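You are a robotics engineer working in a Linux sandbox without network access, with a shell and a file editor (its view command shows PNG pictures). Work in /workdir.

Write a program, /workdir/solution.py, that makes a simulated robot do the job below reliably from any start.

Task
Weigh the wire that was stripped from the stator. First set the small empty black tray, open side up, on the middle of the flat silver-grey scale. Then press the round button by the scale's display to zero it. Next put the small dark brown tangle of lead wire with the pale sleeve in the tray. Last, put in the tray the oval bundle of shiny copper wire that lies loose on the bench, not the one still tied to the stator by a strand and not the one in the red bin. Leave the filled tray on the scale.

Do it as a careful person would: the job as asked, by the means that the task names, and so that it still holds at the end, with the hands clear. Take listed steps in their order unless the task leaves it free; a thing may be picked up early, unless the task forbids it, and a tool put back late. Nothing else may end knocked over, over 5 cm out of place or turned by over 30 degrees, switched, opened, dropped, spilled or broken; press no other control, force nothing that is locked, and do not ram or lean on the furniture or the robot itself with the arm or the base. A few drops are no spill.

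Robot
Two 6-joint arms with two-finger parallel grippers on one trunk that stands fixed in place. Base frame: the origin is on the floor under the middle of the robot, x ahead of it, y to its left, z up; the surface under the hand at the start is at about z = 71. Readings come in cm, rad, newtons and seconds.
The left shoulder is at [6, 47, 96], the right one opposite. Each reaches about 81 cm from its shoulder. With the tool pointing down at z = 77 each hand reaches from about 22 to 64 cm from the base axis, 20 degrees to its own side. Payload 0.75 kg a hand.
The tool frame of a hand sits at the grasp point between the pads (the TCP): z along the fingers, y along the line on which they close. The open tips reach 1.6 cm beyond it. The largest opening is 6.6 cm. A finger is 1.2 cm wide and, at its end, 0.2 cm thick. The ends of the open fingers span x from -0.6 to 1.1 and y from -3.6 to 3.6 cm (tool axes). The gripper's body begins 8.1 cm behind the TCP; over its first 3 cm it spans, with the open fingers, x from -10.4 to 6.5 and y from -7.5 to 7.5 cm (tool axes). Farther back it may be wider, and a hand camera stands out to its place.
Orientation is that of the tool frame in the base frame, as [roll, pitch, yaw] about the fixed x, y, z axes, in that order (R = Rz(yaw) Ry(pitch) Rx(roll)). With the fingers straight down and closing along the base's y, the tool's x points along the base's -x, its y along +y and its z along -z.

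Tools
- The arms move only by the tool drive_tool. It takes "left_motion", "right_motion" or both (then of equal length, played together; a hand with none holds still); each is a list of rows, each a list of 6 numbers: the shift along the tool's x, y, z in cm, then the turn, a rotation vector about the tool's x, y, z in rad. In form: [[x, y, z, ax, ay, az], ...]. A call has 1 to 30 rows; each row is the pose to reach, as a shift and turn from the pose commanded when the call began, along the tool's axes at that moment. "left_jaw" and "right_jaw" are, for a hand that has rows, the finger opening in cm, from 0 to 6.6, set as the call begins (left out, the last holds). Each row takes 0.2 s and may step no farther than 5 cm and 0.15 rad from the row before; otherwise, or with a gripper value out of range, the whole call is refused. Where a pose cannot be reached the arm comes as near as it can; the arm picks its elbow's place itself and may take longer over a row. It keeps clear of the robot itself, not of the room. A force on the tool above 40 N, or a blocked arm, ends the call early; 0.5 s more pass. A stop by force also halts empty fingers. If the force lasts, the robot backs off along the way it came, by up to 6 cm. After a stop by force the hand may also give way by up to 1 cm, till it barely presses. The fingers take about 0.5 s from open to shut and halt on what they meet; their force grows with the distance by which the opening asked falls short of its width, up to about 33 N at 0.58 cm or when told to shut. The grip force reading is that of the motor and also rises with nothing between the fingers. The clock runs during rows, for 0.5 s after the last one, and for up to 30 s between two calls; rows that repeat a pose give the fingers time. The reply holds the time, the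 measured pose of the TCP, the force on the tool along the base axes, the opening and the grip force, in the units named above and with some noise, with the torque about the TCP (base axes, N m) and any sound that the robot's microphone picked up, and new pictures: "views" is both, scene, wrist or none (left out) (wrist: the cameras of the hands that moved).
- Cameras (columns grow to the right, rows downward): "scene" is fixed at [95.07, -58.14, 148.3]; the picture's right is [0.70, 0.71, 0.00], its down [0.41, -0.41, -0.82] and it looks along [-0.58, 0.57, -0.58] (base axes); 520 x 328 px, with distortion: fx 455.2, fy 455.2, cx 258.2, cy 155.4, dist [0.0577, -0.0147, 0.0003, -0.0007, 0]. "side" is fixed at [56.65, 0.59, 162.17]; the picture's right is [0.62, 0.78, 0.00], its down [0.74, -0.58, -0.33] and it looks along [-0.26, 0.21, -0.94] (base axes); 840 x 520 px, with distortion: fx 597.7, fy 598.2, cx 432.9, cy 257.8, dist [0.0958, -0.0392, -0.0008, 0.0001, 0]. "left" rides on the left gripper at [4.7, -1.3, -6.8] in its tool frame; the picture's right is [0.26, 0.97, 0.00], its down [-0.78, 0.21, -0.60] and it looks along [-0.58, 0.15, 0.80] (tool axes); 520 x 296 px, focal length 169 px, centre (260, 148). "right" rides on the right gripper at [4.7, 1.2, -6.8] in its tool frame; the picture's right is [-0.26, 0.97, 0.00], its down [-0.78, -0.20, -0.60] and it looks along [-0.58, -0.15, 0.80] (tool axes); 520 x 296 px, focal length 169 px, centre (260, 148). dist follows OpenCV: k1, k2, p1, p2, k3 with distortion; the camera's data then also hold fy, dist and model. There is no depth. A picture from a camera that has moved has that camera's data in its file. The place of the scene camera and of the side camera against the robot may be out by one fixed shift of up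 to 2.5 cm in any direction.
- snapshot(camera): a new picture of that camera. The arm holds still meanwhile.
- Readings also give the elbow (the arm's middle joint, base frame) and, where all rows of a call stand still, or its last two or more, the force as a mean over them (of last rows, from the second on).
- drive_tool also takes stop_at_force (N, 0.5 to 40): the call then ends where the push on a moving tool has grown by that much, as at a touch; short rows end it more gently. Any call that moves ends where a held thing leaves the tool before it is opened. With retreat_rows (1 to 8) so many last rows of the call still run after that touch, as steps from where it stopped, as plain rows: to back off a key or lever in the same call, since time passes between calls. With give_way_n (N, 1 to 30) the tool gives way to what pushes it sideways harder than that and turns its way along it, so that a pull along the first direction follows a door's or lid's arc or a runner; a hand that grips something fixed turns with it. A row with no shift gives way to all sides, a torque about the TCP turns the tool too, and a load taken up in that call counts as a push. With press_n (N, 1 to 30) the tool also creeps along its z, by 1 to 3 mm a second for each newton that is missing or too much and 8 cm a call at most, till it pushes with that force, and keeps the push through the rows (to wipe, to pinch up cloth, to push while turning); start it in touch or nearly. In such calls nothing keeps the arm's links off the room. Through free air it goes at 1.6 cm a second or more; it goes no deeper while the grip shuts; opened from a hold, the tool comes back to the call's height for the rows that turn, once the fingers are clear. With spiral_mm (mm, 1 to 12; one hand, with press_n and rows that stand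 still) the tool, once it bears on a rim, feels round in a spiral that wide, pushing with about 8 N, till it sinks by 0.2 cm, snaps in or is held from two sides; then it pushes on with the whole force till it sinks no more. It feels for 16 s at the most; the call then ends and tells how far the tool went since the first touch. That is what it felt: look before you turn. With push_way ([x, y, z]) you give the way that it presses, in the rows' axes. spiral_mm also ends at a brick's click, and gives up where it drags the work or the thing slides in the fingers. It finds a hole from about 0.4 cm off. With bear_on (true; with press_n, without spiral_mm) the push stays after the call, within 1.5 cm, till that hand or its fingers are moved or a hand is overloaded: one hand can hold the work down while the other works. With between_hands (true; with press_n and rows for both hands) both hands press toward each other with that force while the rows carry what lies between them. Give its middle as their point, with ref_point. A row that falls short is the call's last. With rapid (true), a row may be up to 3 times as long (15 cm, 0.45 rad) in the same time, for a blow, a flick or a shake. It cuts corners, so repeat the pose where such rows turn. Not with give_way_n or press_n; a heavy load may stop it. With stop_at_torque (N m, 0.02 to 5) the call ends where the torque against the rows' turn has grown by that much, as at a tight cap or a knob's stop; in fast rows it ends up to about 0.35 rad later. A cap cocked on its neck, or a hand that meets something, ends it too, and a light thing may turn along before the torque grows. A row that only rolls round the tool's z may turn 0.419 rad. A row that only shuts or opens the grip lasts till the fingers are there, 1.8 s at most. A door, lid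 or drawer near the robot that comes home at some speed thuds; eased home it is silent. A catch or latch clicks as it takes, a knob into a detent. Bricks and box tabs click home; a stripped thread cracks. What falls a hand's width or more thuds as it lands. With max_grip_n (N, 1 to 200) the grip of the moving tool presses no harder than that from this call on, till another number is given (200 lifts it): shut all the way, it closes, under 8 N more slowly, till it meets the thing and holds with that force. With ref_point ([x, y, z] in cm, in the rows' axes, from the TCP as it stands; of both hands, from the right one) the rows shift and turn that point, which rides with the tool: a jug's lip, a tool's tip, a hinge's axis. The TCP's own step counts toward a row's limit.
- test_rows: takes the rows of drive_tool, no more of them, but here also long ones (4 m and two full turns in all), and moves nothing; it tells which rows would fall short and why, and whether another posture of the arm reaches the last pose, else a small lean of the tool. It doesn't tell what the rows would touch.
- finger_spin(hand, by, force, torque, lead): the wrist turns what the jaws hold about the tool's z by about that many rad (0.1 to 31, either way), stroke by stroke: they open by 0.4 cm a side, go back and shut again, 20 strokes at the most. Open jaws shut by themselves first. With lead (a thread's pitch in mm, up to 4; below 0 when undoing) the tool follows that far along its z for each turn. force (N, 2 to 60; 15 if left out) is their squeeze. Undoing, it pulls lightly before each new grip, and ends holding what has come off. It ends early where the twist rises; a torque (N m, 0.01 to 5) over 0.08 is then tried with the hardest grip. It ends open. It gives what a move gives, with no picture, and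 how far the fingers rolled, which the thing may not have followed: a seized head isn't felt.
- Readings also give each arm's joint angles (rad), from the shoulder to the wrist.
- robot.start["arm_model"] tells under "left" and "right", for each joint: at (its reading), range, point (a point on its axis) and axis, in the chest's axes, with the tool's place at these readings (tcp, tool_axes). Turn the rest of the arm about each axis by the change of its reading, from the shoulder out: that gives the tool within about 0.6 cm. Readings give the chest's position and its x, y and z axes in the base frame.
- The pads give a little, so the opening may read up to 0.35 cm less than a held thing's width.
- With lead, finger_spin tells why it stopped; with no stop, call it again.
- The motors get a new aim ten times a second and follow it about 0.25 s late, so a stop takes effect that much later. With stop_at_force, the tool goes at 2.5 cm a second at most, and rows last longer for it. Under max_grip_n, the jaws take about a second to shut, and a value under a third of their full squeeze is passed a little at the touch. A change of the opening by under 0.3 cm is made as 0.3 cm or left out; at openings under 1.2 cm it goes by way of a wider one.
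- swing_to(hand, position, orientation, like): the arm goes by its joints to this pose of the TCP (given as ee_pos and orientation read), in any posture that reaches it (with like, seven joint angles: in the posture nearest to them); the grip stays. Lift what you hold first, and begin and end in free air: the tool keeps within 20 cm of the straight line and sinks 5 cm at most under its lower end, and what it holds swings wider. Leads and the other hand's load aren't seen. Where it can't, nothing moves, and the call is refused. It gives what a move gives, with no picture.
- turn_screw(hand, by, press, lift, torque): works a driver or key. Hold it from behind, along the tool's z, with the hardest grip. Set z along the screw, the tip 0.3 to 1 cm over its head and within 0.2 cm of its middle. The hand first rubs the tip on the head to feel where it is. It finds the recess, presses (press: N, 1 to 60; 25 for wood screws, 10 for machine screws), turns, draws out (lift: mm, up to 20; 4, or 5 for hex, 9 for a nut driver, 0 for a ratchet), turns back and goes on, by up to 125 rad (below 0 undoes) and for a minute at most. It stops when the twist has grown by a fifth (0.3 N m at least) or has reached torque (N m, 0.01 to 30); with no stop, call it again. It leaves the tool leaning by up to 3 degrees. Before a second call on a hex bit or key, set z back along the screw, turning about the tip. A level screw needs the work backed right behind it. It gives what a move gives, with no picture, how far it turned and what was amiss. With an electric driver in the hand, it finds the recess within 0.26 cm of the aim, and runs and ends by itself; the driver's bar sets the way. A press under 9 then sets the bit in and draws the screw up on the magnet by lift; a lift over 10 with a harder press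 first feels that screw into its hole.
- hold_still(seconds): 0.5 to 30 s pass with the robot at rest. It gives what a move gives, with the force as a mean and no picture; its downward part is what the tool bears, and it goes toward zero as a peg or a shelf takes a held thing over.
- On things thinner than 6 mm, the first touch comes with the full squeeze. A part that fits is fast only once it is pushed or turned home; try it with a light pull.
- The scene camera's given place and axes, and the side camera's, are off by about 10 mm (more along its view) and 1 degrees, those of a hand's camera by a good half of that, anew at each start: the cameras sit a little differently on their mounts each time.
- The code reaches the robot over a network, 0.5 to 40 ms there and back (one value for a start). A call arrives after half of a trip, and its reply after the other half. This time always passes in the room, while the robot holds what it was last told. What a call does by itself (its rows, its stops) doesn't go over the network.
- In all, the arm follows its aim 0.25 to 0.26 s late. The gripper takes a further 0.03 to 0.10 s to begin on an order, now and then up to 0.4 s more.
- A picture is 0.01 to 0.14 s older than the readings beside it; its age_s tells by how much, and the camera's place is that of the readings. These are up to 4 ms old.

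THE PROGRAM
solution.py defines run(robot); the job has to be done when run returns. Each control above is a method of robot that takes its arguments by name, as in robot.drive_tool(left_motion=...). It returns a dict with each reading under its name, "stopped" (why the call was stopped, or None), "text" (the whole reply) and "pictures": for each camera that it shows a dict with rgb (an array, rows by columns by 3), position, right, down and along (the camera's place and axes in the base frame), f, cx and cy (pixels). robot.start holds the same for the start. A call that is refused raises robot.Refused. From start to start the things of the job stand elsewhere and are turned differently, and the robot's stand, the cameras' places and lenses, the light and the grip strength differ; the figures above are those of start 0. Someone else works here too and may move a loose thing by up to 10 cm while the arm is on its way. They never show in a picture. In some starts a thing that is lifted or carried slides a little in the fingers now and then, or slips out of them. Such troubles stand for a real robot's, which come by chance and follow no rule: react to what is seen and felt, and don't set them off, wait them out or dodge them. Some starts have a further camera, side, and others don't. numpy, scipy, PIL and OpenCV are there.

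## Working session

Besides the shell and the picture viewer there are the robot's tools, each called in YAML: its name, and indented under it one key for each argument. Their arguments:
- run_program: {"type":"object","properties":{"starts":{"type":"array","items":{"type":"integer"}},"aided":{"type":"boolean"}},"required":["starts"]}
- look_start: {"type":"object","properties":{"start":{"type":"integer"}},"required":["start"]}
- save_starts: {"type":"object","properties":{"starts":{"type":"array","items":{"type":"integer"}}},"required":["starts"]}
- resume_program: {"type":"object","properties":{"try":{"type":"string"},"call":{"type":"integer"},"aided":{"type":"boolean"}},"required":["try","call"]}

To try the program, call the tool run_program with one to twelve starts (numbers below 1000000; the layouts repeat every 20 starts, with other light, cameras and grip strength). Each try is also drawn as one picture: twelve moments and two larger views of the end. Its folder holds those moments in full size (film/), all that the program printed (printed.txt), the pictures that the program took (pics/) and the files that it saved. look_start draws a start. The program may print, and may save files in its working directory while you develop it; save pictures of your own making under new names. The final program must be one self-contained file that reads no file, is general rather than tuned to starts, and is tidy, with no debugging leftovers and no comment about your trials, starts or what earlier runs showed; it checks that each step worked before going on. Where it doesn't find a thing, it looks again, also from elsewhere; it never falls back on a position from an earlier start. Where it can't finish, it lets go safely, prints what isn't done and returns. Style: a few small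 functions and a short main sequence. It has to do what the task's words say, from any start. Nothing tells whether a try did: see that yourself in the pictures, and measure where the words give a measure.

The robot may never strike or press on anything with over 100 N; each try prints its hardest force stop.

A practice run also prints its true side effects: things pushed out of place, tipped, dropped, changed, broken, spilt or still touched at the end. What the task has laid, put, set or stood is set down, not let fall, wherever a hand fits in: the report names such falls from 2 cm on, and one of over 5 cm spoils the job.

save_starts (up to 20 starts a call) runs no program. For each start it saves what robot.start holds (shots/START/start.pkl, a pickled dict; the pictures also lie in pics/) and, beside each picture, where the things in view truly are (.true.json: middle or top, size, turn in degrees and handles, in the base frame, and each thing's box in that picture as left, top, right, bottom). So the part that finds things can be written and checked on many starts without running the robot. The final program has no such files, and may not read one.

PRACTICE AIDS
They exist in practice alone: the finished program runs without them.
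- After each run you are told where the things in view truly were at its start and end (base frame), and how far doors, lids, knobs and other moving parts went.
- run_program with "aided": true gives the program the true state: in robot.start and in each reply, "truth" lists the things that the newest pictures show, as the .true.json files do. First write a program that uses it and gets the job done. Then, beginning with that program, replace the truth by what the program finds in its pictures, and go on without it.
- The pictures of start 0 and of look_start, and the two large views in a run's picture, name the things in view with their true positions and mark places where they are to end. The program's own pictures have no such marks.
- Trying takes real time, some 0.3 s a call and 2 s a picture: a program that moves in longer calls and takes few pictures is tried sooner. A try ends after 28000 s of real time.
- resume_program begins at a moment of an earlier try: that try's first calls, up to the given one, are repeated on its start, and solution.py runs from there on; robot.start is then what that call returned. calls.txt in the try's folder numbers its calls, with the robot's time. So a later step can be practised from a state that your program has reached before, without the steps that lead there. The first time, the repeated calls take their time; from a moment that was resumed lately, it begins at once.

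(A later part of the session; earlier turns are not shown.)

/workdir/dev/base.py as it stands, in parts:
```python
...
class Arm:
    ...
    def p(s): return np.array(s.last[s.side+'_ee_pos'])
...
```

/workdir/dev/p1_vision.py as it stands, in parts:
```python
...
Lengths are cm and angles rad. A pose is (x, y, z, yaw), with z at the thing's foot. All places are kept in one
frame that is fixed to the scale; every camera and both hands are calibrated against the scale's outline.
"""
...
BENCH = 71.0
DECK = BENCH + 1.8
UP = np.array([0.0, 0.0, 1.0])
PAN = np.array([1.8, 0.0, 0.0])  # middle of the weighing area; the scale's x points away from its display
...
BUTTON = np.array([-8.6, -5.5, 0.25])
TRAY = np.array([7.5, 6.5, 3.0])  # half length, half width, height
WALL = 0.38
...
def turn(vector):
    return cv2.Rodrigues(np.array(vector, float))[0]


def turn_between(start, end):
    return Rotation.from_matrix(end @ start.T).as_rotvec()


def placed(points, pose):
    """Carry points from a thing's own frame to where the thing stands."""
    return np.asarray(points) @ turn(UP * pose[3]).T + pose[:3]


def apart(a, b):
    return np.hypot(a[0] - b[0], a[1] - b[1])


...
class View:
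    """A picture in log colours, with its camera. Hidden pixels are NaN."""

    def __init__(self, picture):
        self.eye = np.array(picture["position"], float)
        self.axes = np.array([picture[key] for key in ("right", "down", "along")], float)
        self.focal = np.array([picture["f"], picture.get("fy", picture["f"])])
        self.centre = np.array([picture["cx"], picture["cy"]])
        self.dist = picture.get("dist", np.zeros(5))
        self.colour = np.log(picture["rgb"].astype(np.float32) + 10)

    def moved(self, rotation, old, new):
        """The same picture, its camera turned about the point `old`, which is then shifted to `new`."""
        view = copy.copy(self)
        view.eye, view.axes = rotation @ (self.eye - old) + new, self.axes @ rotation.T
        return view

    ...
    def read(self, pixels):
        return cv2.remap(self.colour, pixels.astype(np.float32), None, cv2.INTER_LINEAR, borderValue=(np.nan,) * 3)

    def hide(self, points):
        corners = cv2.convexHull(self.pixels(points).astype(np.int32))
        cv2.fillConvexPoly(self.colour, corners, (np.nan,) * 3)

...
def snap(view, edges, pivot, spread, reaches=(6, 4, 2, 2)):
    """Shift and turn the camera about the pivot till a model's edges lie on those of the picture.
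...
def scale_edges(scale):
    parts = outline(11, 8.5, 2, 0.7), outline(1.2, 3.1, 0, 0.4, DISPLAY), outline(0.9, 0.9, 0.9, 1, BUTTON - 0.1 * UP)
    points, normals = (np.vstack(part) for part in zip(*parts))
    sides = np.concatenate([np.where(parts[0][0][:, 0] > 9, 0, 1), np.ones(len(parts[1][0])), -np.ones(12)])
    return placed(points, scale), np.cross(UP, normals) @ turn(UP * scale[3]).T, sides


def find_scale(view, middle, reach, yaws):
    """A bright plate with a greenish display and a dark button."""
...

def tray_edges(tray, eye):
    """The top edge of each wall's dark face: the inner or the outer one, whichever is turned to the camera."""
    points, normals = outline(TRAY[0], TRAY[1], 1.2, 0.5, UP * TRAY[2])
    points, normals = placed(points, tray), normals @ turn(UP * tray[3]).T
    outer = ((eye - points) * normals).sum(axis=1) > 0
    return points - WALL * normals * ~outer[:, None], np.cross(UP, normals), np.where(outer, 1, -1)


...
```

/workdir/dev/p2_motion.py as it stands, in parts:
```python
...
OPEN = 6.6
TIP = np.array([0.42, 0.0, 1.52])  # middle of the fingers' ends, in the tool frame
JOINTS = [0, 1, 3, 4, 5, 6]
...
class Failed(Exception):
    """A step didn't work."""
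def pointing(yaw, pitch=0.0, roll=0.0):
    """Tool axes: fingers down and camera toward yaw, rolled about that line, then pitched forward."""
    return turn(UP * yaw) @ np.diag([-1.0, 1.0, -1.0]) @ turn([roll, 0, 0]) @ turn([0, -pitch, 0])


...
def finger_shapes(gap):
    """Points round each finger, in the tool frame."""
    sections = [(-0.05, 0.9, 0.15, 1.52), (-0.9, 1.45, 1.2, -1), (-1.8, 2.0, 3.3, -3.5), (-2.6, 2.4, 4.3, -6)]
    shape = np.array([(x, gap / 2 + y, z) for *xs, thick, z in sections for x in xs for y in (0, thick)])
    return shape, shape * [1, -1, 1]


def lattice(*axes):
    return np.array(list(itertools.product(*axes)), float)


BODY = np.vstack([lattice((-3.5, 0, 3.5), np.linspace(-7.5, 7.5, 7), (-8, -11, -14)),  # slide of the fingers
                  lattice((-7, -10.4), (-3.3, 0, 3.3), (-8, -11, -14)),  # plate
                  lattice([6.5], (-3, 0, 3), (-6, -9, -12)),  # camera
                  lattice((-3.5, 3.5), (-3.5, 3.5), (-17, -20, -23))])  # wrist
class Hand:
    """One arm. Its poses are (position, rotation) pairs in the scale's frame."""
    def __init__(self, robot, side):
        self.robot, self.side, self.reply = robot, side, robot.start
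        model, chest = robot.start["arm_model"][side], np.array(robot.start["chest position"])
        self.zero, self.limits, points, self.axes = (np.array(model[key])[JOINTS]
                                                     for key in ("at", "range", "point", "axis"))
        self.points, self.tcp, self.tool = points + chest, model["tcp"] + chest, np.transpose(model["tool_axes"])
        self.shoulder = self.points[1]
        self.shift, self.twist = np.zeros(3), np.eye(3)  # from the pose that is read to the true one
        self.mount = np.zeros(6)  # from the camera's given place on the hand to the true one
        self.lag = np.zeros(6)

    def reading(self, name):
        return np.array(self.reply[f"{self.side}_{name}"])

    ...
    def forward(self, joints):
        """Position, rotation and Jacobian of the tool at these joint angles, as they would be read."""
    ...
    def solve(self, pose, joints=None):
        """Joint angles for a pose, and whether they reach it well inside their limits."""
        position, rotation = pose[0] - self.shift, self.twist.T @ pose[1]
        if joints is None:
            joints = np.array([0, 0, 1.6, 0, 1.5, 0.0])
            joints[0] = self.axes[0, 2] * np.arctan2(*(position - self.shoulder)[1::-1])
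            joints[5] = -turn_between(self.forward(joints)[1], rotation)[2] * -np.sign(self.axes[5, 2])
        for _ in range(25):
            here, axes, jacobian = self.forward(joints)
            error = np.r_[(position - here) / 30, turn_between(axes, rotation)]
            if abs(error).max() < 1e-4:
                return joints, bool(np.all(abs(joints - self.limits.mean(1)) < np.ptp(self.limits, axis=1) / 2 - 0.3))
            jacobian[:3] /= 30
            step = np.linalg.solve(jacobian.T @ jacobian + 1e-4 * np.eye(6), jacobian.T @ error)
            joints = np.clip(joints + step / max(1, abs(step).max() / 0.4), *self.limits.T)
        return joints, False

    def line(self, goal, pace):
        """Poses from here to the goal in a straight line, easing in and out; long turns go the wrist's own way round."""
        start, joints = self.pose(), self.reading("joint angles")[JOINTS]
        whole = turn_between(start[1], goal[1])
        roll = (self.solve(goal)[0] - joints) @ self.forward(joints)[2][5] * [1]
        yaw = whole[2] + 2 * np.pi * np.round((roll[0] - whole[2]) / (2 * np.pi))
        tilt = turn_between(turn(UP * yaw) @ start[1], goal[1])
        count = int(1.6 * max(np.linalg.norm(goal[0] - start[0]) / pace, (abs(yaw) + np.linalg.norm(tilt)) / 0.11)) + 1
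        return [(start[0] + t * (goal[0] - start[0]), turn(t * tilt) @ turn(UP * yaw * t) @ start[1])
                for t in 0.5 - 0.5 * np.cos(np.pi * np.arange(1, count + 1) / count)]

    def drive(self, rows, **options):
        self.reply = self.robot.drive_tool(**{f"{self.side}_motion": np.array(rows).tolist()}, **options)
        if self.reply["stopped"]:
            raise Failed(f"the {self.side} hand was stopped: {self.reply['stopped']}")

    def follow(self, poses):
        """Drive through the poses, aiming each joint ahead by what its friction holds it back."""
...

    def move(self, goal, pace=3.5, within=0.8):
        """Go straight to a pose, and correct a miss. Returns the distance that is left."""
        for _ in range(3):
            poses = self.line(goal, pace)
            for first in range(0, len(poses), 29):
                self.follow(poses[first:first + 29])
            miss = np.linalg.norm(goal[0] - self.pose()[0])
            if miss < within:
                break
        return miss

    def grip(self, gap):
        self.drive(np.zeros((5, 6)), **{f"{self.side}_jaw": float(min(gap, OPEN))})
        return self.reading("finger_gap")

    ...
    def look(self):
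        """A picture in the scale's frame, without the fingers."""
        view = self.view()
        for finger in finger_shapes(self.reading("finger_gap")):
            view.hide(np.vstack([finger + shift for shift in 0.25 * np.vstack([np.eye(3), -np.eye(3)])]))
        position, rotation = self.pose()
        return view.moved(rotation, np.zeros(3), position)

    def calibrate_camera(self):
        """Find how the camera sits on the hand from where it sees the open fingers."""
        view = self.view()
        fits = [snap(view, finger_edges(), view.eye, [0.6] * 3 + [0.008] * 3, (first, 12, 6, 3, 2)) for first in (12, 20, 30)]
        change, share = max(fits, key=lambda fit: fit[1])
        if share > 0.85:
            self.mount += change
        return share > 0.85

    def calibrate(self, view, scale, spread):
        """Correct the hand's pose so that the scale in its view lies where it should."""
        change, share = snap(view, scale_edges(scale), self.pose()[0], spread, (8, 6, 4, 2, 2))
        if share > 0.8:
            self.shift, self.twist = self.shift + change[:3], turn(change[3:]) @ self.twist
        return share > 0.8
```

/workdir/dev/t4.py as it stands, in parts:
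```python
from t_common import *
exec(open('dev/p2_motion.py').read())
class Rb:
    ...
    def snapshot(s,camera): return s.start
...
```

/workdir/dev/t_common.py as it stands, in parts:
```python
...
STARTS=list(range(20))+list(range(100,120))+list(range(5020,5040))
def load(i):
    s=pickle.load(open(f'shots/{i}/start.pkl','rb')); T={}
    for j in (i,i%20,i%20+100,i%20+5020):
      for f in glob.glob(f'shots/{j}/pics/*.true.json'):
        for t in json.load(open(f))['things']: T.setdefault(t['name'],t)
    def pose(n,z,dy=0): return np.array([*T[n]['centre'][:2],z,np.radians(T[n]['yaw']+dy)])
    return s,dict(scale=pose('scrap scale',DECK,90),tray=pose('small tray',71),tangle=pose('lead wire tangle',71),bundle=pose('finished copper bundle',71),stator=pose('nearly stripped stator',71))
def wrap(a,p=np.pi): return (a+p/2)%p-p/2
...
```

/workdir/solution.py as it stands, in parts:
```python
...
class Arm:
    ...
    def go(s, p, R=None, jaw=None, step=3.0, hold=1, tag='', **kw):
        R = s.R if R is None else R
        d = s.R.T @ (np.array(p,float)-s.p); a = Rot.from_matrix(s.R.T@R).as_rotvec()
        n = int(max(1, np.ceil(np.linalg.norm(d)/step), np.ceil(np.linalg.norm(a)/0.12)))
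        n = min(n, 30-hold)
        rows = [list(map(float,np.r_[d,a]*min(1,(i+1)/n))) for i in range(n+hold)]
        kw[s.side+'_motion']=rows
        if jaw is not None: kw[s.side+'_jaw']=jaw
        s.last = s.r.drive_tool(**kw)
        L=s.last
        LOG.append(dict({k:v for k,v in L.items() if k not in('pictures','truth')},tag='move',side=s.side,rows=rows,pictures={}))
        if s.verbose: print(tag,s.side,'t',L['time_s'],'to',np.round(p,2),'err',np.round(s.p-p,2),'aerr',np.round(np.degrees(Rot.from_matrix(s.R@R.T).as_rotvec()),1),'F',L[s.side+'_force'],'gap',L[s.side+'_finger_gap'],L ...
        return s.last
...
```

View /workdir/dev/v.png

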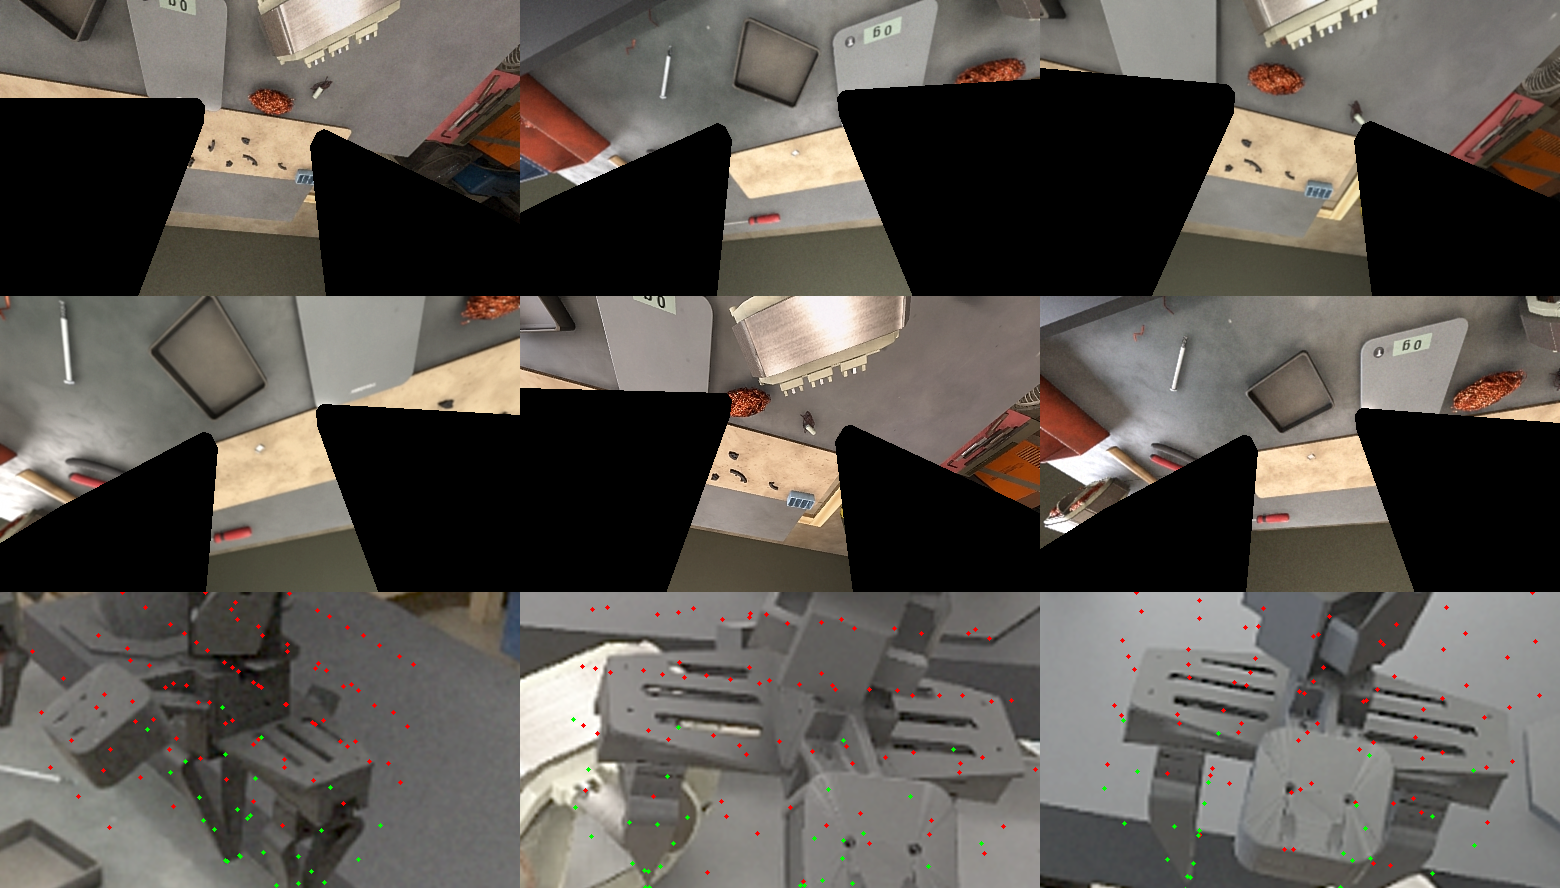

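View /workdir/start0/pics/000_side.png

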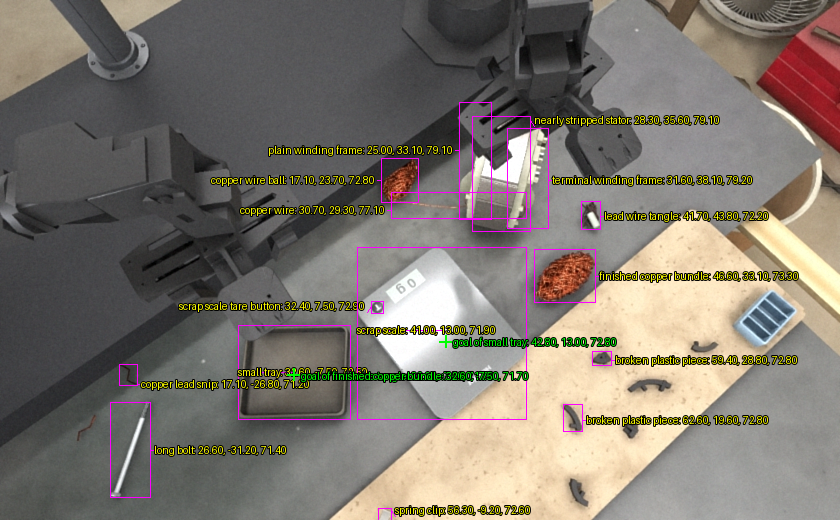

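View /workdir/start0/pics/000_scene.png

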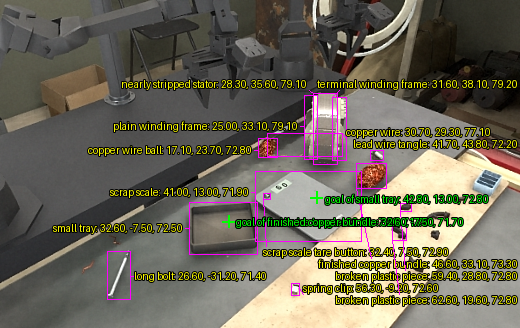

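```bash
cd /workdir; cat > dev/t5.py <<'EOF'
from t_common import *
for i in STARTS[:20]+STARTS[40:48]:
    s,T=load(i)
    print(i,{k:np.round(p['position']).tolist() for k,p in s['pictures'].items() if k in('scene','side')},s['pictures']['scene']['rgb'].shape[:2],'L',np.round(s['left_ee_pos']),'R',np.round(s['right_ee_pos']),'scale',T['scale'][:2],s['chest position'])
m=s['arm_model']['left']
for k in m: print(k,np.round(m[k],2).tolist() if not isinstance(m[k],str) else m[k])
print(s.keys())
EOF
python dev/t5.py
```

```text
0 {'scene': [95.0, -58.0, 148.0], 'side': [57.0, 1.0, 162.0]} (328, 520) L [ 36.  28. 105.] R [ 29.  -3. 104.] scale [41. 13.] [-0.0, -0.0, 96.0]
1 {'scene': [98.0, 3.0, 142.0], 'side': [75.0, 38.0, 198.0]} (328, 520) L [ 38.  30. 104.] R [35. -4. 99.] scale [46.  8.] [0.01, 0.0, 95.98]
2 {'scene': [64.0, 66.0, 137.0], 'side': [8.0, 8.0, 170.0]} (328, 520) L [ 37.  26. 101.] R [ 39. -14.  96.] scale [41.  3.] [-0.01, 0.0, 96.01]
3 {'scene': [91.0, 3.0, 146.0], 'side': [47.0, 43.0, 198.0]} (328, 520) L [44. 22. 95.] R [ 34.  -9. 100.] scale [46.  8.] [-0.0, 0.01, 96.01]
4 {'scene': [133.0, -7.0, 145.0], 'side': [63.0, 3.0, 200.0]} (328, 520) L [38. 17. 99.] R [ 40. -10.  94.] scale [46.  3.] [-0.01, 0.0, 95.99]
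5 {'scene': [98.0, -16.0, 138.0], 'side': [50.0, 16.0, 170.0]} (328, 520) L [ 32.  15. 104.] R [ 39. -15.  95.] scale [46.  8.] [0.0, 0.0, 96.0]
6 {'scene': [89.0, 58.0, 177.0], 'side': [29.0, -3.0, 203.0]} (328, 520) L [34. 34. 99.] R [ 28.  -5. 101.] scale [41. 13.] [-0.0, 0.0, 96.02]
7 {'scene': [70.0, 32.0, 150.0], 'side': [-1.0, -7.0, 160.0]} (328, 520) L [38. 16. 99.] R [ 33. -14. 104.] scale [41.  3.] [0.0, -0.0, 95.99]
8 {'scene': [84.0, -2.0, 150.0], 'side': [36.0, 42.0, 166.0]} (328, 520) L [44. 28. 96.] R [ 28.  -7. 103.] scale [41.  8.] [0.0, 0.02, 96.0]
9 {'scene': [91.0, 55.0, 181.0], 'side': [48.0, -9.0, 167.0]} (328, 520) L [39. 32. 97.] R [ 34.  -8. 101.] scale [46.  8.] [0.01, 0.0, 96.01]
10 {'scene': [91.0, -8.0, 144.0], 'side': [65.0, -2.0, 202.0]} (328, 520) L [42. 21. 97.] R [ 33. -13. 100.] scale [41. -2.] [0.0, 0.01, 96.0]
11 {'scene': [116.0, 5.0, 168.0], 'side': [28.0, 18.0, 171.0]} (328, 520) L [ 47.  38. 103.] R [ 34. -10.  99.] scale [41.  8.] [-0.02, 0.02, 95.99]
12 {'scene': [98.0, -60.0, 162.0], 'side': [73.0, 16.0, 197.0]} (328, 520) L [38. 18. 96.] R [ 34. -10. 102.] scale [46.  3.] [-0.01, -0.0, 95.99]
13 {'scene': [87.0, 16.0, 141.0], 'side': [6.0, 8.0, 164.0]} (328, 520) L [47. 30. 95.] R [ 33. -12. 101.] scale [41.  3.] [-0.01, -0.01, 95.99]
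14 {'scene': [83.0, 0.0, 154.0], 'side': [2.0, -7.0, 168.0]} (328, 520) L [ 38.  23. 100.] R [ 35.  -7. 101.] scale [41.  8.] [0.01, -0.02, 96.0]
15 {'scene': [88.0, 28.0, 144.0], 'side': [49.0, -11.0, 165.0]} (328, 520) L [36. 21. 97.] R [ 34. -10. 101.] scale [46.  8.] [0.0, 0.01, 95.98]
16 {'scene': [85.0, 17.0, 140.0], 'side': [8.0, -13.0, 162.0]} (328, 520) L [37. 20. 97.] R [ 32. -16. 103.] scale [41.  3.] [-0.0, 0.01, 95.99]
17 {'scene': [66.0, 43.0, 151.0], 'side': [18.0, 25.0, 204.0]} (328, 520) L [ 32.  14. 104.] R [ 40. -19.  96.] scale [41.  3.] [0.0, -0.0, 96.02]
18 {'scene': [91.0, 26.0, 129.0], 'side': [30.0, -11.0, 166.0]} (328, 520) L [37. 20. 95.] R [ 38. -18. 100.] scale [41.  3.] [-0.0, 0.01, 96.01]
19 {'scene': [112.0, -10.0, 169.0], 'side': [2.0, -12.0, 165.0]} (328, 520) L [ 37.  19. 102.] R [ 34. -11. 104.] scale [41.  3.] [0.01, -0.01, 96.0]
5020 {'scene': [93.0, 43.0, 127.0], 'side': [0.0, 10.0, 163.0]} (328, 520) L [42. 40. 98.] R [ 29.  -4. 104.] scale [41. 13.] [0.0, -0.0, 96.0]
5021 {'scene': [99.0, 42.0, 185.0], 'side': [36.0, 9.0, 172.0]} (328, 520) L [ 36.  27. 104.] R [29. -4. 92.] scale [46.  8.] [-0.01, -0.01, 96.01]
5022 {'scene': [118.0, -11.0, 164.0], 'side': [31.0, -29.0, 202.0]} (328, 520) L [ 32.  15. 105.] R [ 39. -14.  95.] scale [41.  3.] [0.0, 0.01, 95.99]
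5023 {'scene': [94.0, -4.0, 142.0], 'side': [62.0, 2.0, 201.0]} (328, 520) L [ 36.  22. 106.] R [ 33. -12.  98.] scale [46.  8.] [-0.01, 0.01, 95.99]
5024 {'scene': [104.0, 3.0, 127.0], 'side': [29.0, 22.0, 167.0]} (328, 520) L [ 38.  18. 100.] R [ 38. -16.  95.] scale [46.  3.] [0.0, 0.01, 95.99]
5025 {'scene': [100.0, 24.0, 136.0], 'side': [43.0, 8.0, 172.0]} (328, 520) L [ 36.  21. 104.] R [ 34.  -8. 100.] scale [46.  8.] [-0.0, -0.0, 95.98]
5026 {'scene': [76.0, 84.0, 166.0], 'side': [45.0, 10.0, 203.0]} (328, 520) L [34. 30. 99.] R [28. -5. 93.] scale [41. 13.] [-0.0, 0.0, 96.01]
5027 {'scene': [90.0, -17.0, 131.0], 'side': [15.0, 15.0, 165.0]} (328, 520) L [45. 25. 97.] R [ 33. -12.  99.] scale [41.  3.] [-0.01, 0.01, 96.01]
at [0.52, 0.35, 0.0, 1.41, -0.0, 1.39, 0.52]
range [[-3.05, 3.05], [-1.82, 1.22], [0.0, 0.0], [0.03, 3.11], [-3.05, 3.05], [-1.83, 2.2], [-3.05, 3.05]]
point [[6.0, 47.0, -4.8], [6.0, 47.0, 0.0], [6.0, 47.0, 0.0], [19.76, 39.14, 26.16], [36.82, 29.4, 22.37], [45.34, 24.53, 20.48], [45.22, 24.6, 10.01]]
axis [[0.0, 0.0, -1.0], [0.5, 0.87, 0.0], [0.0, 0.0, 0.0], [0.5, 0.87, 0.0], [-0.85, 0.49, 0.19], [0.5, 0.87, 0.0], [0.01, -0.01, 1.0]]Traceback (most recent call last):
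  File "/workdir/dev/t5.py", line 6, in <module>
    for k in m: print(k,np.round(m[k],2).tolist() if not isinstance(m[k],str) else m[k])
                        ~~~~~~~~^^^^^^^^
    return _wrapfunc(a, 'round', decimals=decimals, out=out)
    return _wrapit(obj, method, *args, **kwds)
    result = getattr(arr, method)(*args, **kwds)
numpy._core._exceptions._UFuncOutputCastingError: Cannot cast ufunc 'multiply' output from dtype('float64') to dtype('bool') with casting rule 'same_kind'
```

```bash
cd /workdir; python - <<'EOF'
s=open('dev/p2_motion.py').read()
a=s.index('    def line(self'); b=s.index('    def drive(self')
s=s[:a]+'''    def line(self, goal, bow=(0, 0, 0), pace=4.5):
        """Poses from here to the goal, easing in and out and swerving by bow. The wrist turns the way it has room to."""
        start, joints = self.pose(), self.reading("joint angles")[JOINTS]
        yaw = (self.solve(goal)[0] - joints) @ self.forward(joints)[2][5]
        tilt = turn_between(turn(UP * yaw) @ start[1], goal[1])
        length = np.linalg.norm(goal[0] - start[0]) + 2 * np.linalg.norm(bow)
        count = int(1.6 * max(length / pace, np.linalg.norm(tilt + UP * yaw) / 0.13)) + 1
        return [(start[0] + t * (goal[0] - start[0]) + (1 - (2 * t - 1) ** 4) * np.array(bow),
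                 turn(t * tilt) @ turn(UP * yaw * t) @ start[1])
                for t in 0.5 - 0.5 * np.cos(np.pi * np.arange(1, count + 1) / count)]

'''+s[b:]
a=s.index('    def move(self'); b=s.index('    def grip(self')
s=s[:a]+'''    def move(self, goal, bow=(0, 0, 0), pace=4.5, within=1.0):
        """Go to a pose, and correct a miss."""
        for _ in range(3):
            poses = self.line(goal, bow, pace)
            for first in range(0, len(poses), 29):
                self.follow(poses[first:first + 29])
            if np.linalg.norm(goal[0] - self.pose()[0]) < within:
                break
            bow = (0, 0, 0)

'''+s[b:]
a=s.index('    def calibrate(self')
s=s[:a]+'''    def calibrate(self, view, true_view):
        """Correct the hand's pose by as much as its camera was off."""
        rotation, position = true_view.axes.T @ view.axes, self.pose()[0]
        self.shift = self.shift + rotation @ (position - view.eye) + true_view.eye - position
        self.twist = rotation @ self.twist
'''
s=s.replace("joints[5] = -turn_between(self.forward(joints)[1], rotation)[2] * -np.sign(self.axes[5, 2])","joints[5] = np.sign(self.axes[5, 2]) * turn_between(self.forward(joints)[1], rotation)[2]")
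s=s.replace("        self.shoulder = self.points[1]\n","        self.shoulder = self.points[1]\n        self.limits[4, 0] = 0.05  # the wrist stays bent\n")
s=s.replace("        self.lag = np.zeros(6)\n","        self.lag = np.zeros(6)\n        self.load = np.empty((0, 3))  # points round what it holds, in the tool frame\n")
open('dev/p2_motion.py','w').write(s)

s=open('dev/p1_vision.py').read()
a=s.index('def tray_edges')
s=s[:a]+'''def aligned(view, scale, spread):
    """The view with its camera moved so that the scale, which it shows nearly in place, lies where it should."""
    change, share = snap(view, scale_edges(scale), view.eye, spread, (8, 6, 4, 2, 2))
    return view.moved(turn(change[3:]), view.eye, view.eye + change[:3]) if share > 0.8 else None


def registered(view, scale, spread):
    """The same for a camera that may be some centimetres and degrees off."""
    seen = find_scale(view, scale, 8, np.degrees(scale[3]) + np.arange(-12, 13, 3))
    if seen is None:
        return None
    return aligned(view.moved(turn(UP * (scale[3] - seen[3])), seen[:3], scale[:3]), scale, spread)


'''+s[a:]
open('dev/p1_vision.py','w').write(s)
EOF
cat > dev/p3_task.py <<'EOF'


# ---------------------------------------------------------------- planning

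def box(half_x, half_y, height, middle=(0, 0, 0)):
    return lattice((-half_x, half_x), (-half_y, half_y), (0, height)) + middle


def ovoid(half_x, half_y, height):
    ring = np.array([(half_x * np.cos(a), half_y * np.sin(a), 0) for a in np.arange(12) * np.pi / 6])
    return np.vstack([0.5 * ring, ring + UP * height / 2, 0.5 * ring + UP * height])


SHAPES = {  # each thing's convex parts, and the room to leave round them
    "bench": ([box(200, 200, -9)], 0.3),
    "plinth": ([box(18, 62, 13)], 3.0),
    "scale": ([box(11, 8.5, -1.8)], 1.0),
    "tray": ([box(WALL / 2, TRAY[1], TRAY[2], (side * (TRAY[0] - WALL / 2), 0, 0)) for side in (1, -1)]
             + [box(TRAY[0], WALL / 2, TRAY[2], (0, side * (TRAY[1] - WALL / 2), 0)) for side in (1, -1)], 1.2),
    "stator": ([np.vstack([box(9.1, 3.8, 8, 4 * UP), box(5.3, 5.6, 16.1)])], 3.0),
    "tangle": ([ovoid(2.4, 1.2, 2.3)], 1.2),
    "bundle": ([ovoid(5.05, 2.5, 4.6)], 1.2)}
OPENING = {"tray": 3.6, "tangle": 5.0, "bundle": OPEN}
WIDTH = {"tray": WALL, "tangle": 2.4, "bundle": 5.0}
HOVER = {"tray": (1.5, 0, -17), "tangle": (0, 0, -9), "bundle": (0.5, 0, -9)}  # where to look from, in the grip's axes
FIND = {"tray": find_tray, "tangle": find_tangle, "bundle": find_bundle}


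def offset(pose, step):
    """A tool pose shifted along its own axes."""
    return pose[0] + pose[1] @ step, pose[1]


def raised(pose, height):
    return pose[0] + UP * height, pose[1]


def along_with(pose, old, new):
    """Where a tool pose goes when the thing that it holds goes from old to new."""
    rotation = turn(UP * (new[3] - old[3]))
    return rotation @ (pose[0] - old[:3]) + new[:3], rotation @ pose[1]


def within(point, pose, half_x, half_y):
    local = (point[:3] - pose[:3]) @ turn(UP * pose[3])
    return abs(local[0]) < half_x and abs(local[1]) < half_y


def turned(angle, period=np.pi):
    """The angle's distance from the nearest multiple of the period."""
    return (angle + period / 2) % period - period / 2


def grips(name, thing):
    """Ways to take a thing, as (cost, tool pose): the tray by the middle of a wall, wire across its length."""
    if name == "tray":
        holds = [(spot, yaw + flip, 0, 0) for flip in (0, np.pi) for side in (1, -1) for spot, yaw in
                 (((0, side * (TRAY[1] - WALL / 2), 2), 0), ((side * (TRAY[0] - WALL / 2), 0, 2), np.pi / 2))]
    else:
        holds = [((0, 0, WIDTH[name] / 2), flip, askew, roll)
                 for flip, askew, roll in lattice((0, np.pi), (-0.3, 0, 0.3), (-0.4, -0.2, 0, 0.2, 0.4))]
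    for (spot, yaw, askew, roll), pitch in itertools.product(holds, (-0.25, 0, 0.25, 0.5, 0.75)):
        rotation, middle = pointing(thing[3] + yaw + askew, pitch, roll), placed(spot, thing)
        gap = {"tray": 0.9, "tangle": 0.3, "bundle": 0.9}[name]
        ends = thing[2] + gap + abs(rotation[2, :2]) @ [0.5, OPENING[name] / 2 - 0.5]
        tip = middle + rotation[:, 2] * (ends - middle[2]) / rotation[2, 2]
        yield (pitch / 0.5) ** 2 + (roll / 0.25) ** 2 + (askew / 0.25) ** 2, (tip - rotation @ TIP, rotation)


def spots(name, things):
    """Places to set a thing down, as (cost, pose): the tangle goes to a corner, so that the bundle fits beside it."""
    if name == "tray":
        pan = placed(PAN, things["scale"])
        return [(0.3 * (k % 2 == 0), np.array([*pan, things["scale"][3] + k * np.pi / 2])) for k in range(4)]
    places = lattice((-3.6, 3.6), (-2.8, 2.8)) if name == "tangle" else lattice((-2, -1, 0, 1, 2), (-1.3, 0, 1.3))
    return [(0, np.array([*placed((x, y, WALL), things["tray"]), things["tray"][3] + k * np.pi / 4]))
            for x, y in places for k in range(8)]


class Bench:
    """The hands, the fixed cameras and what is known of the things."""

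    def __init__(self, robot):
        self.robot, self.hands = robot, [Hand(robot, side) for side in ("left", "right")]
        self.cameras = dict.fromkeys(name for name in ("scene", "side") if name in robot.start["pictures"])
        self.things = {"bench": np.array([0, 0, BENCH, 0]), "plinth": np.array([0, 0, BENCH, 0])}

    def ranked(self, options, gap, ignore=None, extra=0.0):
        """Of the options (cost, hand, poses), those that the arm reaches, with crowding added to the cost, best first."""
        solids = [(ConvexHull(placed(part, pose)).equations, SHAPES[name][1] + extra)
                  for name, pose in self.things.items() if name != ignore for part in SHAPES[name][0]]
        shape, costed = np.vstack([BODY, *finger_shapes(gap)]), []
        for cost, hand, poses in options:
            points = np.vstack([np.vstack([shape, hand.load]) @ rotation.T + position for position, rotation in poses])
            for planes, room in solids:
                clear = (points @ planes[:, :3].T + planes[:, 3]).max(axis=1).min()
                cost += 2 * max(room - clear, 0) ** 2 + 20 * max(-clear, 0)
            costed.append((cost, hand, poses))
        for cost, hand, poses in sorted(costed, key=lambda option: option[0]):
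            if all(hand.solve(pose)[1] for pose in poses):
                yield cost, hand, poses

    def plan(self, name):
        """The hand, the grip and the pose in which to let go that suit each other best."""
        thing, best = self.things[name], (np.inf,)
        picks = [(cost, hand, [pick, offset(pick, HOVER[name])]) for cost, pick in grips(name, thing) for hand in self.hands]
        for cost, hand, (pick, _) in itertools.islice(self.ranked(picks, OPENING[name], name), 60):
            if cost >= best[0]:
                break
            hand.load = (placed(np.vstack(SHAPES[name][0]), thing) - pick[0]) @ pick[1] * (name != "tray")
            places = [(cost + extra, along_with(pick, thing, spot)) for extra, spot in spots(name, self.things)]
            places = [(total, hand, [place, raised(place, 7)]) for total, place in places]
            total, _, (place, _) = next(self.ranked(places, WIDTH[name] + 1.2, name), (np.inf, None, (None, None)))
            hand.load = np.empty((0, 3))
            best = min(best, (total, hand, pick, place), key=lambda option: option[0])
        if best[0] == np.inf:
            raise Failed(f"the {name} is out of reach")
        return best[1:]

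    def travel(self, hand, goal, ignore=None):
        """Go to a pose by the lowest way that is clear."""
        sideways = np.cross(UP, goal[0] - hand.pose()[0])
        sideways /= np.linalg.norm(sideways) + 1e-6
        bows = [side * sideways + up * UP for side in (0, -5, 5, -10, 10) for up in (0, 2, 5, 9, 14, 20)]
        options = [(np.linalg.norm(bow * [0.15, 0.15, 0.4]), hand, hand.line(goal, bow)) for bow in bows]
        best = next(self.ranked(options, hand.reading("finger_gap"), ignore, 0.5), None)
        hand.run(best[2] if best else options[0][2])

    def park(self, *hands):
        for hand in hands:
            home = np.array([hand.shoulder[0] + 27, 0.95 * hand.shoulder[1], BENCH + 31]) + hand.shift
            if np.linalg.norm(hand.pose()[0] - home) > 4:
                self.travel(hand, (home, pointing(0)))

    def bring(self, hand, goal):
        """Travel with the other hand out of the way."""
        self.park(*(other for other in self.hands if other is not hand))
        self.travel(hand, goal)

    def look_at(self, point, step, hands):
        """Hold a hand's camera so that the point lies at this step from the TCP. Returns the hand and its view."""
        axes = [(pitch, pointing(yaw, pitch)) for yaw, pitch in lattice(np.arange(12) * np.pi / 6, (0, 0.25, 0.5))]
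        poses = [(pitch, hand, (point[:3] - rotation @ step, rotation)) for pitch, rotation in axes for hand in hands]
        options = [(4 * pitch + np.linalg.norm(turn_between(hand.pose()[1], pose[1])) + apart(hand.pose()[0], pose[0]) / 20,
                    hand, [pose]) for pitch, hand, pose in poses]
        for _, hand, (pose,) in self.ranked(options, OPEN):
            self.bring(hand, pose)
            return hand, hand.look()
        raise Failed("a place to look from is out of reach")

    def picture(self, camera):
        view = View(self.robot.snapshot(camera=camera)["pictures"][camera])
        if self.cameras[camera]:
            view.eye, view.axes = self.cameras[camera].eye, self.cameras[camera].axes
        return view

    def support(self, point):
        """The height of what a thing at this place lies on."""
        tray, scale = self.things.get("tray"), self.things["scale"]
        if tray is not None and point is not tray and within(point, tray, *TRAY[:2]):
            return tray[2] + WALL
        return DECK if within(point, scale, 11, 8.5) else BENCH

    def find(self, name, view, middle, reach):
        pose = FIND[name](view, middle[:3], reach)
        return pose

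    def sightings(self, name):
        """Where a thing may be: as it was last seen, as the fixed cameras see it now, then as the hands do."""
        last = self.things.pop(name, None)
        yield last
        self.park(*self.hands)
        middle = np.array([*self.things["scale"][:2], BENCH])
        for camera in self.cameras:
            yield self.find(name, self.picture(camera), middle, 45)


# ---------------------------------------------------------------- the job

def survey(bench):
    """Find the scale, calibrate every camera against it and find the other things."""
    for hand in bench.hands:
        hand.camera_known = hand.calibrate_camera()
    bench.park(*bench.hands)
    views = {camera: bench.picture(camera) for camera in bench.cameras}
    for view in views.values():
        scale = find_scale(view, (45, 5), 25, np.arange(0, 360, 5))
        if scale is not None:
            break
    else:
        raise Failed("the scale wasn't found")
    bench.things["scale"] = scale
    for camera, view in views.items():
        bench.cameras[camera] = registered(view, scale, [2, 2, 2, 0.015, 0.015, 0.05])
    for hand in bench.hands[::-1]:
        if not hand.camera_known:
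            hand.calibrate_camera()
        _, view = bench.look_at(scale, (-6, 0, 22), [hand])
        true_view = registered(view, scale, [2, 2, 2, 0.06, 0.06, 0.05])
        if true_view is None:
            raise Failed("the scale wasn't found")
        hand.calibrate(view, true_view)
    bench.things["plinth"][:2] = bench.hands[0].shift[:2]
    views = [view for view in bench.cameras.values() if view]
    middle = np.array([*scale[:2], BENCH])
    for name in FIND:
        for view in views:
            pose = bench.find(name, view, middle, 45)
            if pose is not None:
                bench.things[name] = pose
                break
    bench.things["stator"] = np.array([*placed((-12.7, 22.6, -1.8), scale), scale[3] + np.radians(-53)])


def approach(bench, name):
    """Hover over a thing till it is seen where it was expected. Returns the plan for it."""
    for pose in bench.sightings(name):
        for _ in range(4):
            if pose is None:
                break
            expected = bench.things[name] = pose
            hand, pick, place = bench.plan(name)
            bench.bring(hand, offset(pick, HOVER[name]))
            pose = bench.find(name, hand.look(), expected, 10)
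            if pose is not None:
                pose[3] = expected[3] + turned(pose[3] - expected[3])
                if apart(pose, expected) < 2 and abs(pose[3] - expected[3]) < 0.25:
                    bench.things[name] = pose
                    return hand, along_with(pick, expected, pose), place
    raise Failed(f"the {name} wasn't found")


def carry(bench, name):
    """Take a thing and set it down at its place."""
    hand, pick, place = approach(bench, name)
    hand.grip(OPENING[name])
    hand.move(offset(pick, (0, 0, -5)), within=0.5)
    hand.move(pick, pace=1.5, within=0.6)
    hand.look()
    gap = hand.grip(0)
    thing = bench.things.pop(name)
    lift = DECK + (1.8 if name == "tray" else 4.8) - thing[2]
    hand.load = (placed(np.vstack(SHAPES[name][0]), thing) - pick[0]) @ pick[1]
    hand.move(raised(pick, lift), pace=1.5)
    hand.look()
    above = raised(place, pick[0][2] + lift - place[0][2])
    bench.travel(hand, above)
    hand.move(above, within=0.4)
    hand.look()
    hand.move(raised(place, -0.3), pace=1.0, within=0.7)
    hand.grip(gap + 1.5)
    hand.load = np.empty((0, 3))
    hand.move(offset(place, (0, 0, -7)), pace=2)
    hand.grip(OPEN)
    middle = placed(PAN, bench.things["scale"])
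    _, view = bench.look_at(middle, (-5, 0, 20), [hand])
    bench.things[name] = bench.find(name, view, middle + UP * WALL * (name != "tray"), 7)
    if bench.things[name] is None:
        raise Failed("not seen")


def tare(bench):
    scale = bench.things["scale"]
    button = placed(BUTTON, scale)
    axes = [(pitch, yaw, pointing(scale[3] + yaw, pitch)) for yaw, pitch in lattice(np.arange(-3, 4) * 0.3, (0, 0.25, 0.5))]
    poses = [((pitch / 0.25) ** 2 + yaw ** 2, (button - rotation @ TIP, rotation)) for pitch, yaw, rotation in axes]
    options = [(cost + apart(hand.pose()[0], button) / 50, hand, [pose, offset(pose, (0, 0, -8))])
               for cost, pose in poses for hand in bench.hands]
    _, hand, (press, hover) = next(bench.ranked(options, 0))
    bench.bring(hand, hover)
    view = hand.look()
    view.hide(placed(box(*TRAY) * [1.04, 1.04, 1.1], bench.things["tray"]))
    true_view = aligned(view, scale, [0.7, 0.7, 0.7, 0.02, 0.02, 0.02])
    if true_view:
        hand.calibrate(view, true_view)
    hand.grip(0)
    hand.move(raised(press, 2), pace=2, within=0.3)
    hand.look()
    hand.move(raised(press, -1.0), pace=0.7, within=9)
    hand.look()
    hand.move(hover, pace=2)
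    hand.grip(OPEN)
    hand.look()


def run(robot):
    bench = Bench(robot)
    try:
        survey(bench)
        carry(bench, "tray")
        tare(bench)
        carry(bench, "tangle")
        carry(bench, "bundle")
    except (Failed, robot.Refused) as trouble:
        print("Not done:", trouble)
    bench.park(*bench.hands)
EOF
python - <<'EOF'
s=open('/workdir/dev/p2_motion.py').read()
a=s.index('    def move(self'); b=s.index('    def grip(self')
s=s[:a]+'''    def run(self, poses):
        for first in range(0, len(poses), 29):
            self.follow(poses[first:first + 29])

    def move(self, goal, pace=4.5, within=1.0):
        """Go straight to a pose, and correct a miss."""
        for _ in range(3):
            self.run(self.line(goal, pace=pace))
            if np.linalg.norm(goal[0] - self.pose()[0]) < within:
                break

'''+s[b:]
open('/workdir/dev/p2_motion.py','w').write(s)
EOF
cat > dev/wrap.py <<'EOF'


# ---- development wrapper
import pickle as _pk, time as _tm, traceback as _tb, sys as _sys
np.set_printoptions(precision=2, suppress=True, linewidth=200)
_LOG = []; _B = []; _TR = {}
def _pack(v):
    d = dict(v.__dict__); c = d.pop("colour"); d["hid"] = np.packbits(np.isnan(c[..., 0]))
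    d["rgb"] = np.clip(np.rint(np.exp(np.nan_to_num(c)) - 10), 0, 255).astype(np.uint8); return d
def _who(n=2):
    f = _sys._getframe(n); out = []
    while f and f.f_code.co_name not in ("run", "_run"):
        if not f.f_code.co_name.startswith(("_", "<")): out.append(f.f_code.co_name)
        f = f.f_back
    return "/".join(out[::-1])
class _Proxy:
    def __init__(s, r): s._r = r; s.start = r.start; s.Refused = r.Refused; s.n = 0; s.note(r.start)
    def note(s, rep):
        for t in rep.get("truth") or []:
            o = _TR.get(t["name"])
            if o and "centre" in t and (np.linalg.norm(np.subtract(o["centre"], t["centre"])) > 0.3) and t["name"] in ("small tray", "lead wire tangle", "finished copper bundle", "scrap scale", "nearly stripped stator"):
                print("   TRUTH", t["name"], t["centre"], t.get("yaw"), t.get("tilt"))
            _TR[t["name"]] = t
    def __getattr__(s, k):
        def call(**kw):
            rep = getattr(s._r, k)(**kw); s.n += 1; s.note(rep)
            if rep.get("stopped") or "sound" in rep.get("text", "") or "heard" in rep.get("text", ""): print("   #%d" % s.n, "STOP", rep.get("stopped"), {k: v for k, v in rep.items() if "sound" in k})
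            _LOG.append(dict(kind="call", n=s.n, name=k, kw=kw, reply={a: b for a, b in rep.items() if a != "pictures"}))
            return rep
        return call
def _wrap(cls, name, after):
    old = getattr(cls, name)
    def _new(self, *a, **k):
        r = old(self, *a, **k); after(self, r, *a, **k); return r
    setattr(cls, name, _new)
def _keep(tag, v, h=None):
    _LOG.append(dict(kind="view", tag=tag, who=_who(3), view=_pack(v), things=copy.deepcopy(_B[0].things), truth=dict(_TR), n=_B[0].robot.n,
                     hand=h and dict(pose=h.pose(), shift=h.shift, twist=h.twist, gap=float(h.reading("finger_gap")))))
def _ran(h, r, poses):
    p, R = h.pose()
    print("#%d" % h.robot.n, "t%.0f" % h.reply["time_s"], h.side[0], _who(3), len(poses), "to", poses[-1][0], "err", p - poses[-1][0], "deg", np.degrees(turn_between(poses[-1][1], R)).round(1), "F", h.reading("force"), "gap", h.reading("finger_gap"))
_wrap(Hand, "run", _ran)
_wrap(Hand, "look", lambda h, v: _keep(h.side, v, h))
_wrap(Hand, "grip", lambda h, r, g: print("#%d" % h.robot.n, "grip", round(float(g), 2), "->", r, h.reading("grasp_force")))
_wrap(Hand, "calibrate_camera", lambda h, r: print("camera", h.side, r, h.mount))
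_wrap(Hand, "calibrate", lambda h, r, *a: print("calibrated", h.side, h.shift, np.degrees(turn_between(np.eye(3), h.twist))))
_wrap(Bench, "picture", lambda b, v, c: _keep(c, v))
_wrap(Bench, "find", lambda b, r, n, *a: print("find", n, _who(3), None if r is None else np.r_[r[:3], np.degrees(r[3])]))
_wrap(Bench, "plan", lambda b, r, n: print("plan", n, r[0].side, "pick", r[1][0], "z", r[1][1][:, 2], "x", r[1][1][:, 0], "place", r[2][0], "z", r[2][1][:, 2], "x", r[2][1][:, 0]))
_wrap(Bench, "__init__", lambda b, r, *a: _B.append(b))
_run = run
def run(robot):
    _LOG.clear(); _B.clear(); _TR.clear(); t0 = _tm.process_time()
    try: _run(_Proxy(robot))
    except Exception: print(_tb.format_exc())
    finally:
        print("things", {k: np.r_[v[:3], np.degrees(v[3])] for k, v in _B[0].things.items() if v is not None}, "cpu", round(_tm.process_time() - t0, 1))
        _pk.dump(_LOG, open("log.pkl", "wb"))
EOF
cat > dev/mk.sh <<'EOF'
#!/bin/bash
cd /workdir
if [ "$1" = final ]; then cat dev/p1_vision.py dev/p2_motion.py dev/p3_task.py > solution.py
else cat dev/p1_vision.py dev/p2_motion.py dev/p3_task.py dev/wrap.py > solution.py; fi
python -c "import solution" && wc -l solution.py
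EOF
chmod +x dev/mk.sh; dev/mk.sh
cat > dev/dry.py <<'EOF'
# offline planning check with true poses
import sys; sys.path.insert(0,'dev')
from t_common import load,STARTS,time
import numpy as np
exec(''.join(open(f'dev/{p}.py').read() for p in('p1_vision','p2_motion','p3_task')))
class Rb:
    def __init__(s,st): s.start=st
for i in range(20):
    s,T=load(i); b=Bench(Rb(s)); b.things.update(T); out=[]
    for name in('tray','tangle','bundle'):
        t0=time.time(); h,pick,place=b.plan(name); th=b.things[name]
        rot=place[1]@pick[1].T; new=np.r_[rot@(th[:3]-pick[0])+place[0],th[3]+np.arctan2(rot[1,0],rot[0,0])]
        b.things[name]=new
        loc=(new[:3]-b.things['tray'][:3])@turn(UP*b.things['tray'][3])
        z=pick[1].T@-UP
        out.append(f"{name} {h.side[0]} pitch {np.degrees(np.arcsin(z[0])):3.0f} roll {np.degrees(np.arcsin(z[1])):3.0f} at {loc[:2].round(1)} {np.degrees(turned(new[3]-(b.things['tray'][3] if name!='tray' else 0))):3.0f} {time.time()-t0:.1f}s")
    print(i,' | '.join(out))
EOF
python dev/dry.py
```

```text
800 solution.py
0 tray l pitch  29 roll   0 at [0. 0.]  90 0.8s | tangle l pitch   0 roll  11 at [-3.6 -2.8] -45 0.6s | bundle l pitch   0 roll  11 at [-0.   1.3]   0 1.0sTraceback (most recent call last):
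  File "/workdir/dev/dry.py", line 11, in <module>
    t0=time.time(); h,pick,place=b.plan(name); th=b.things[name]
                                 ~~~~~~^^^^^^
  File "<string>", line 563, in plan
Failed: the tray is out of reach
```

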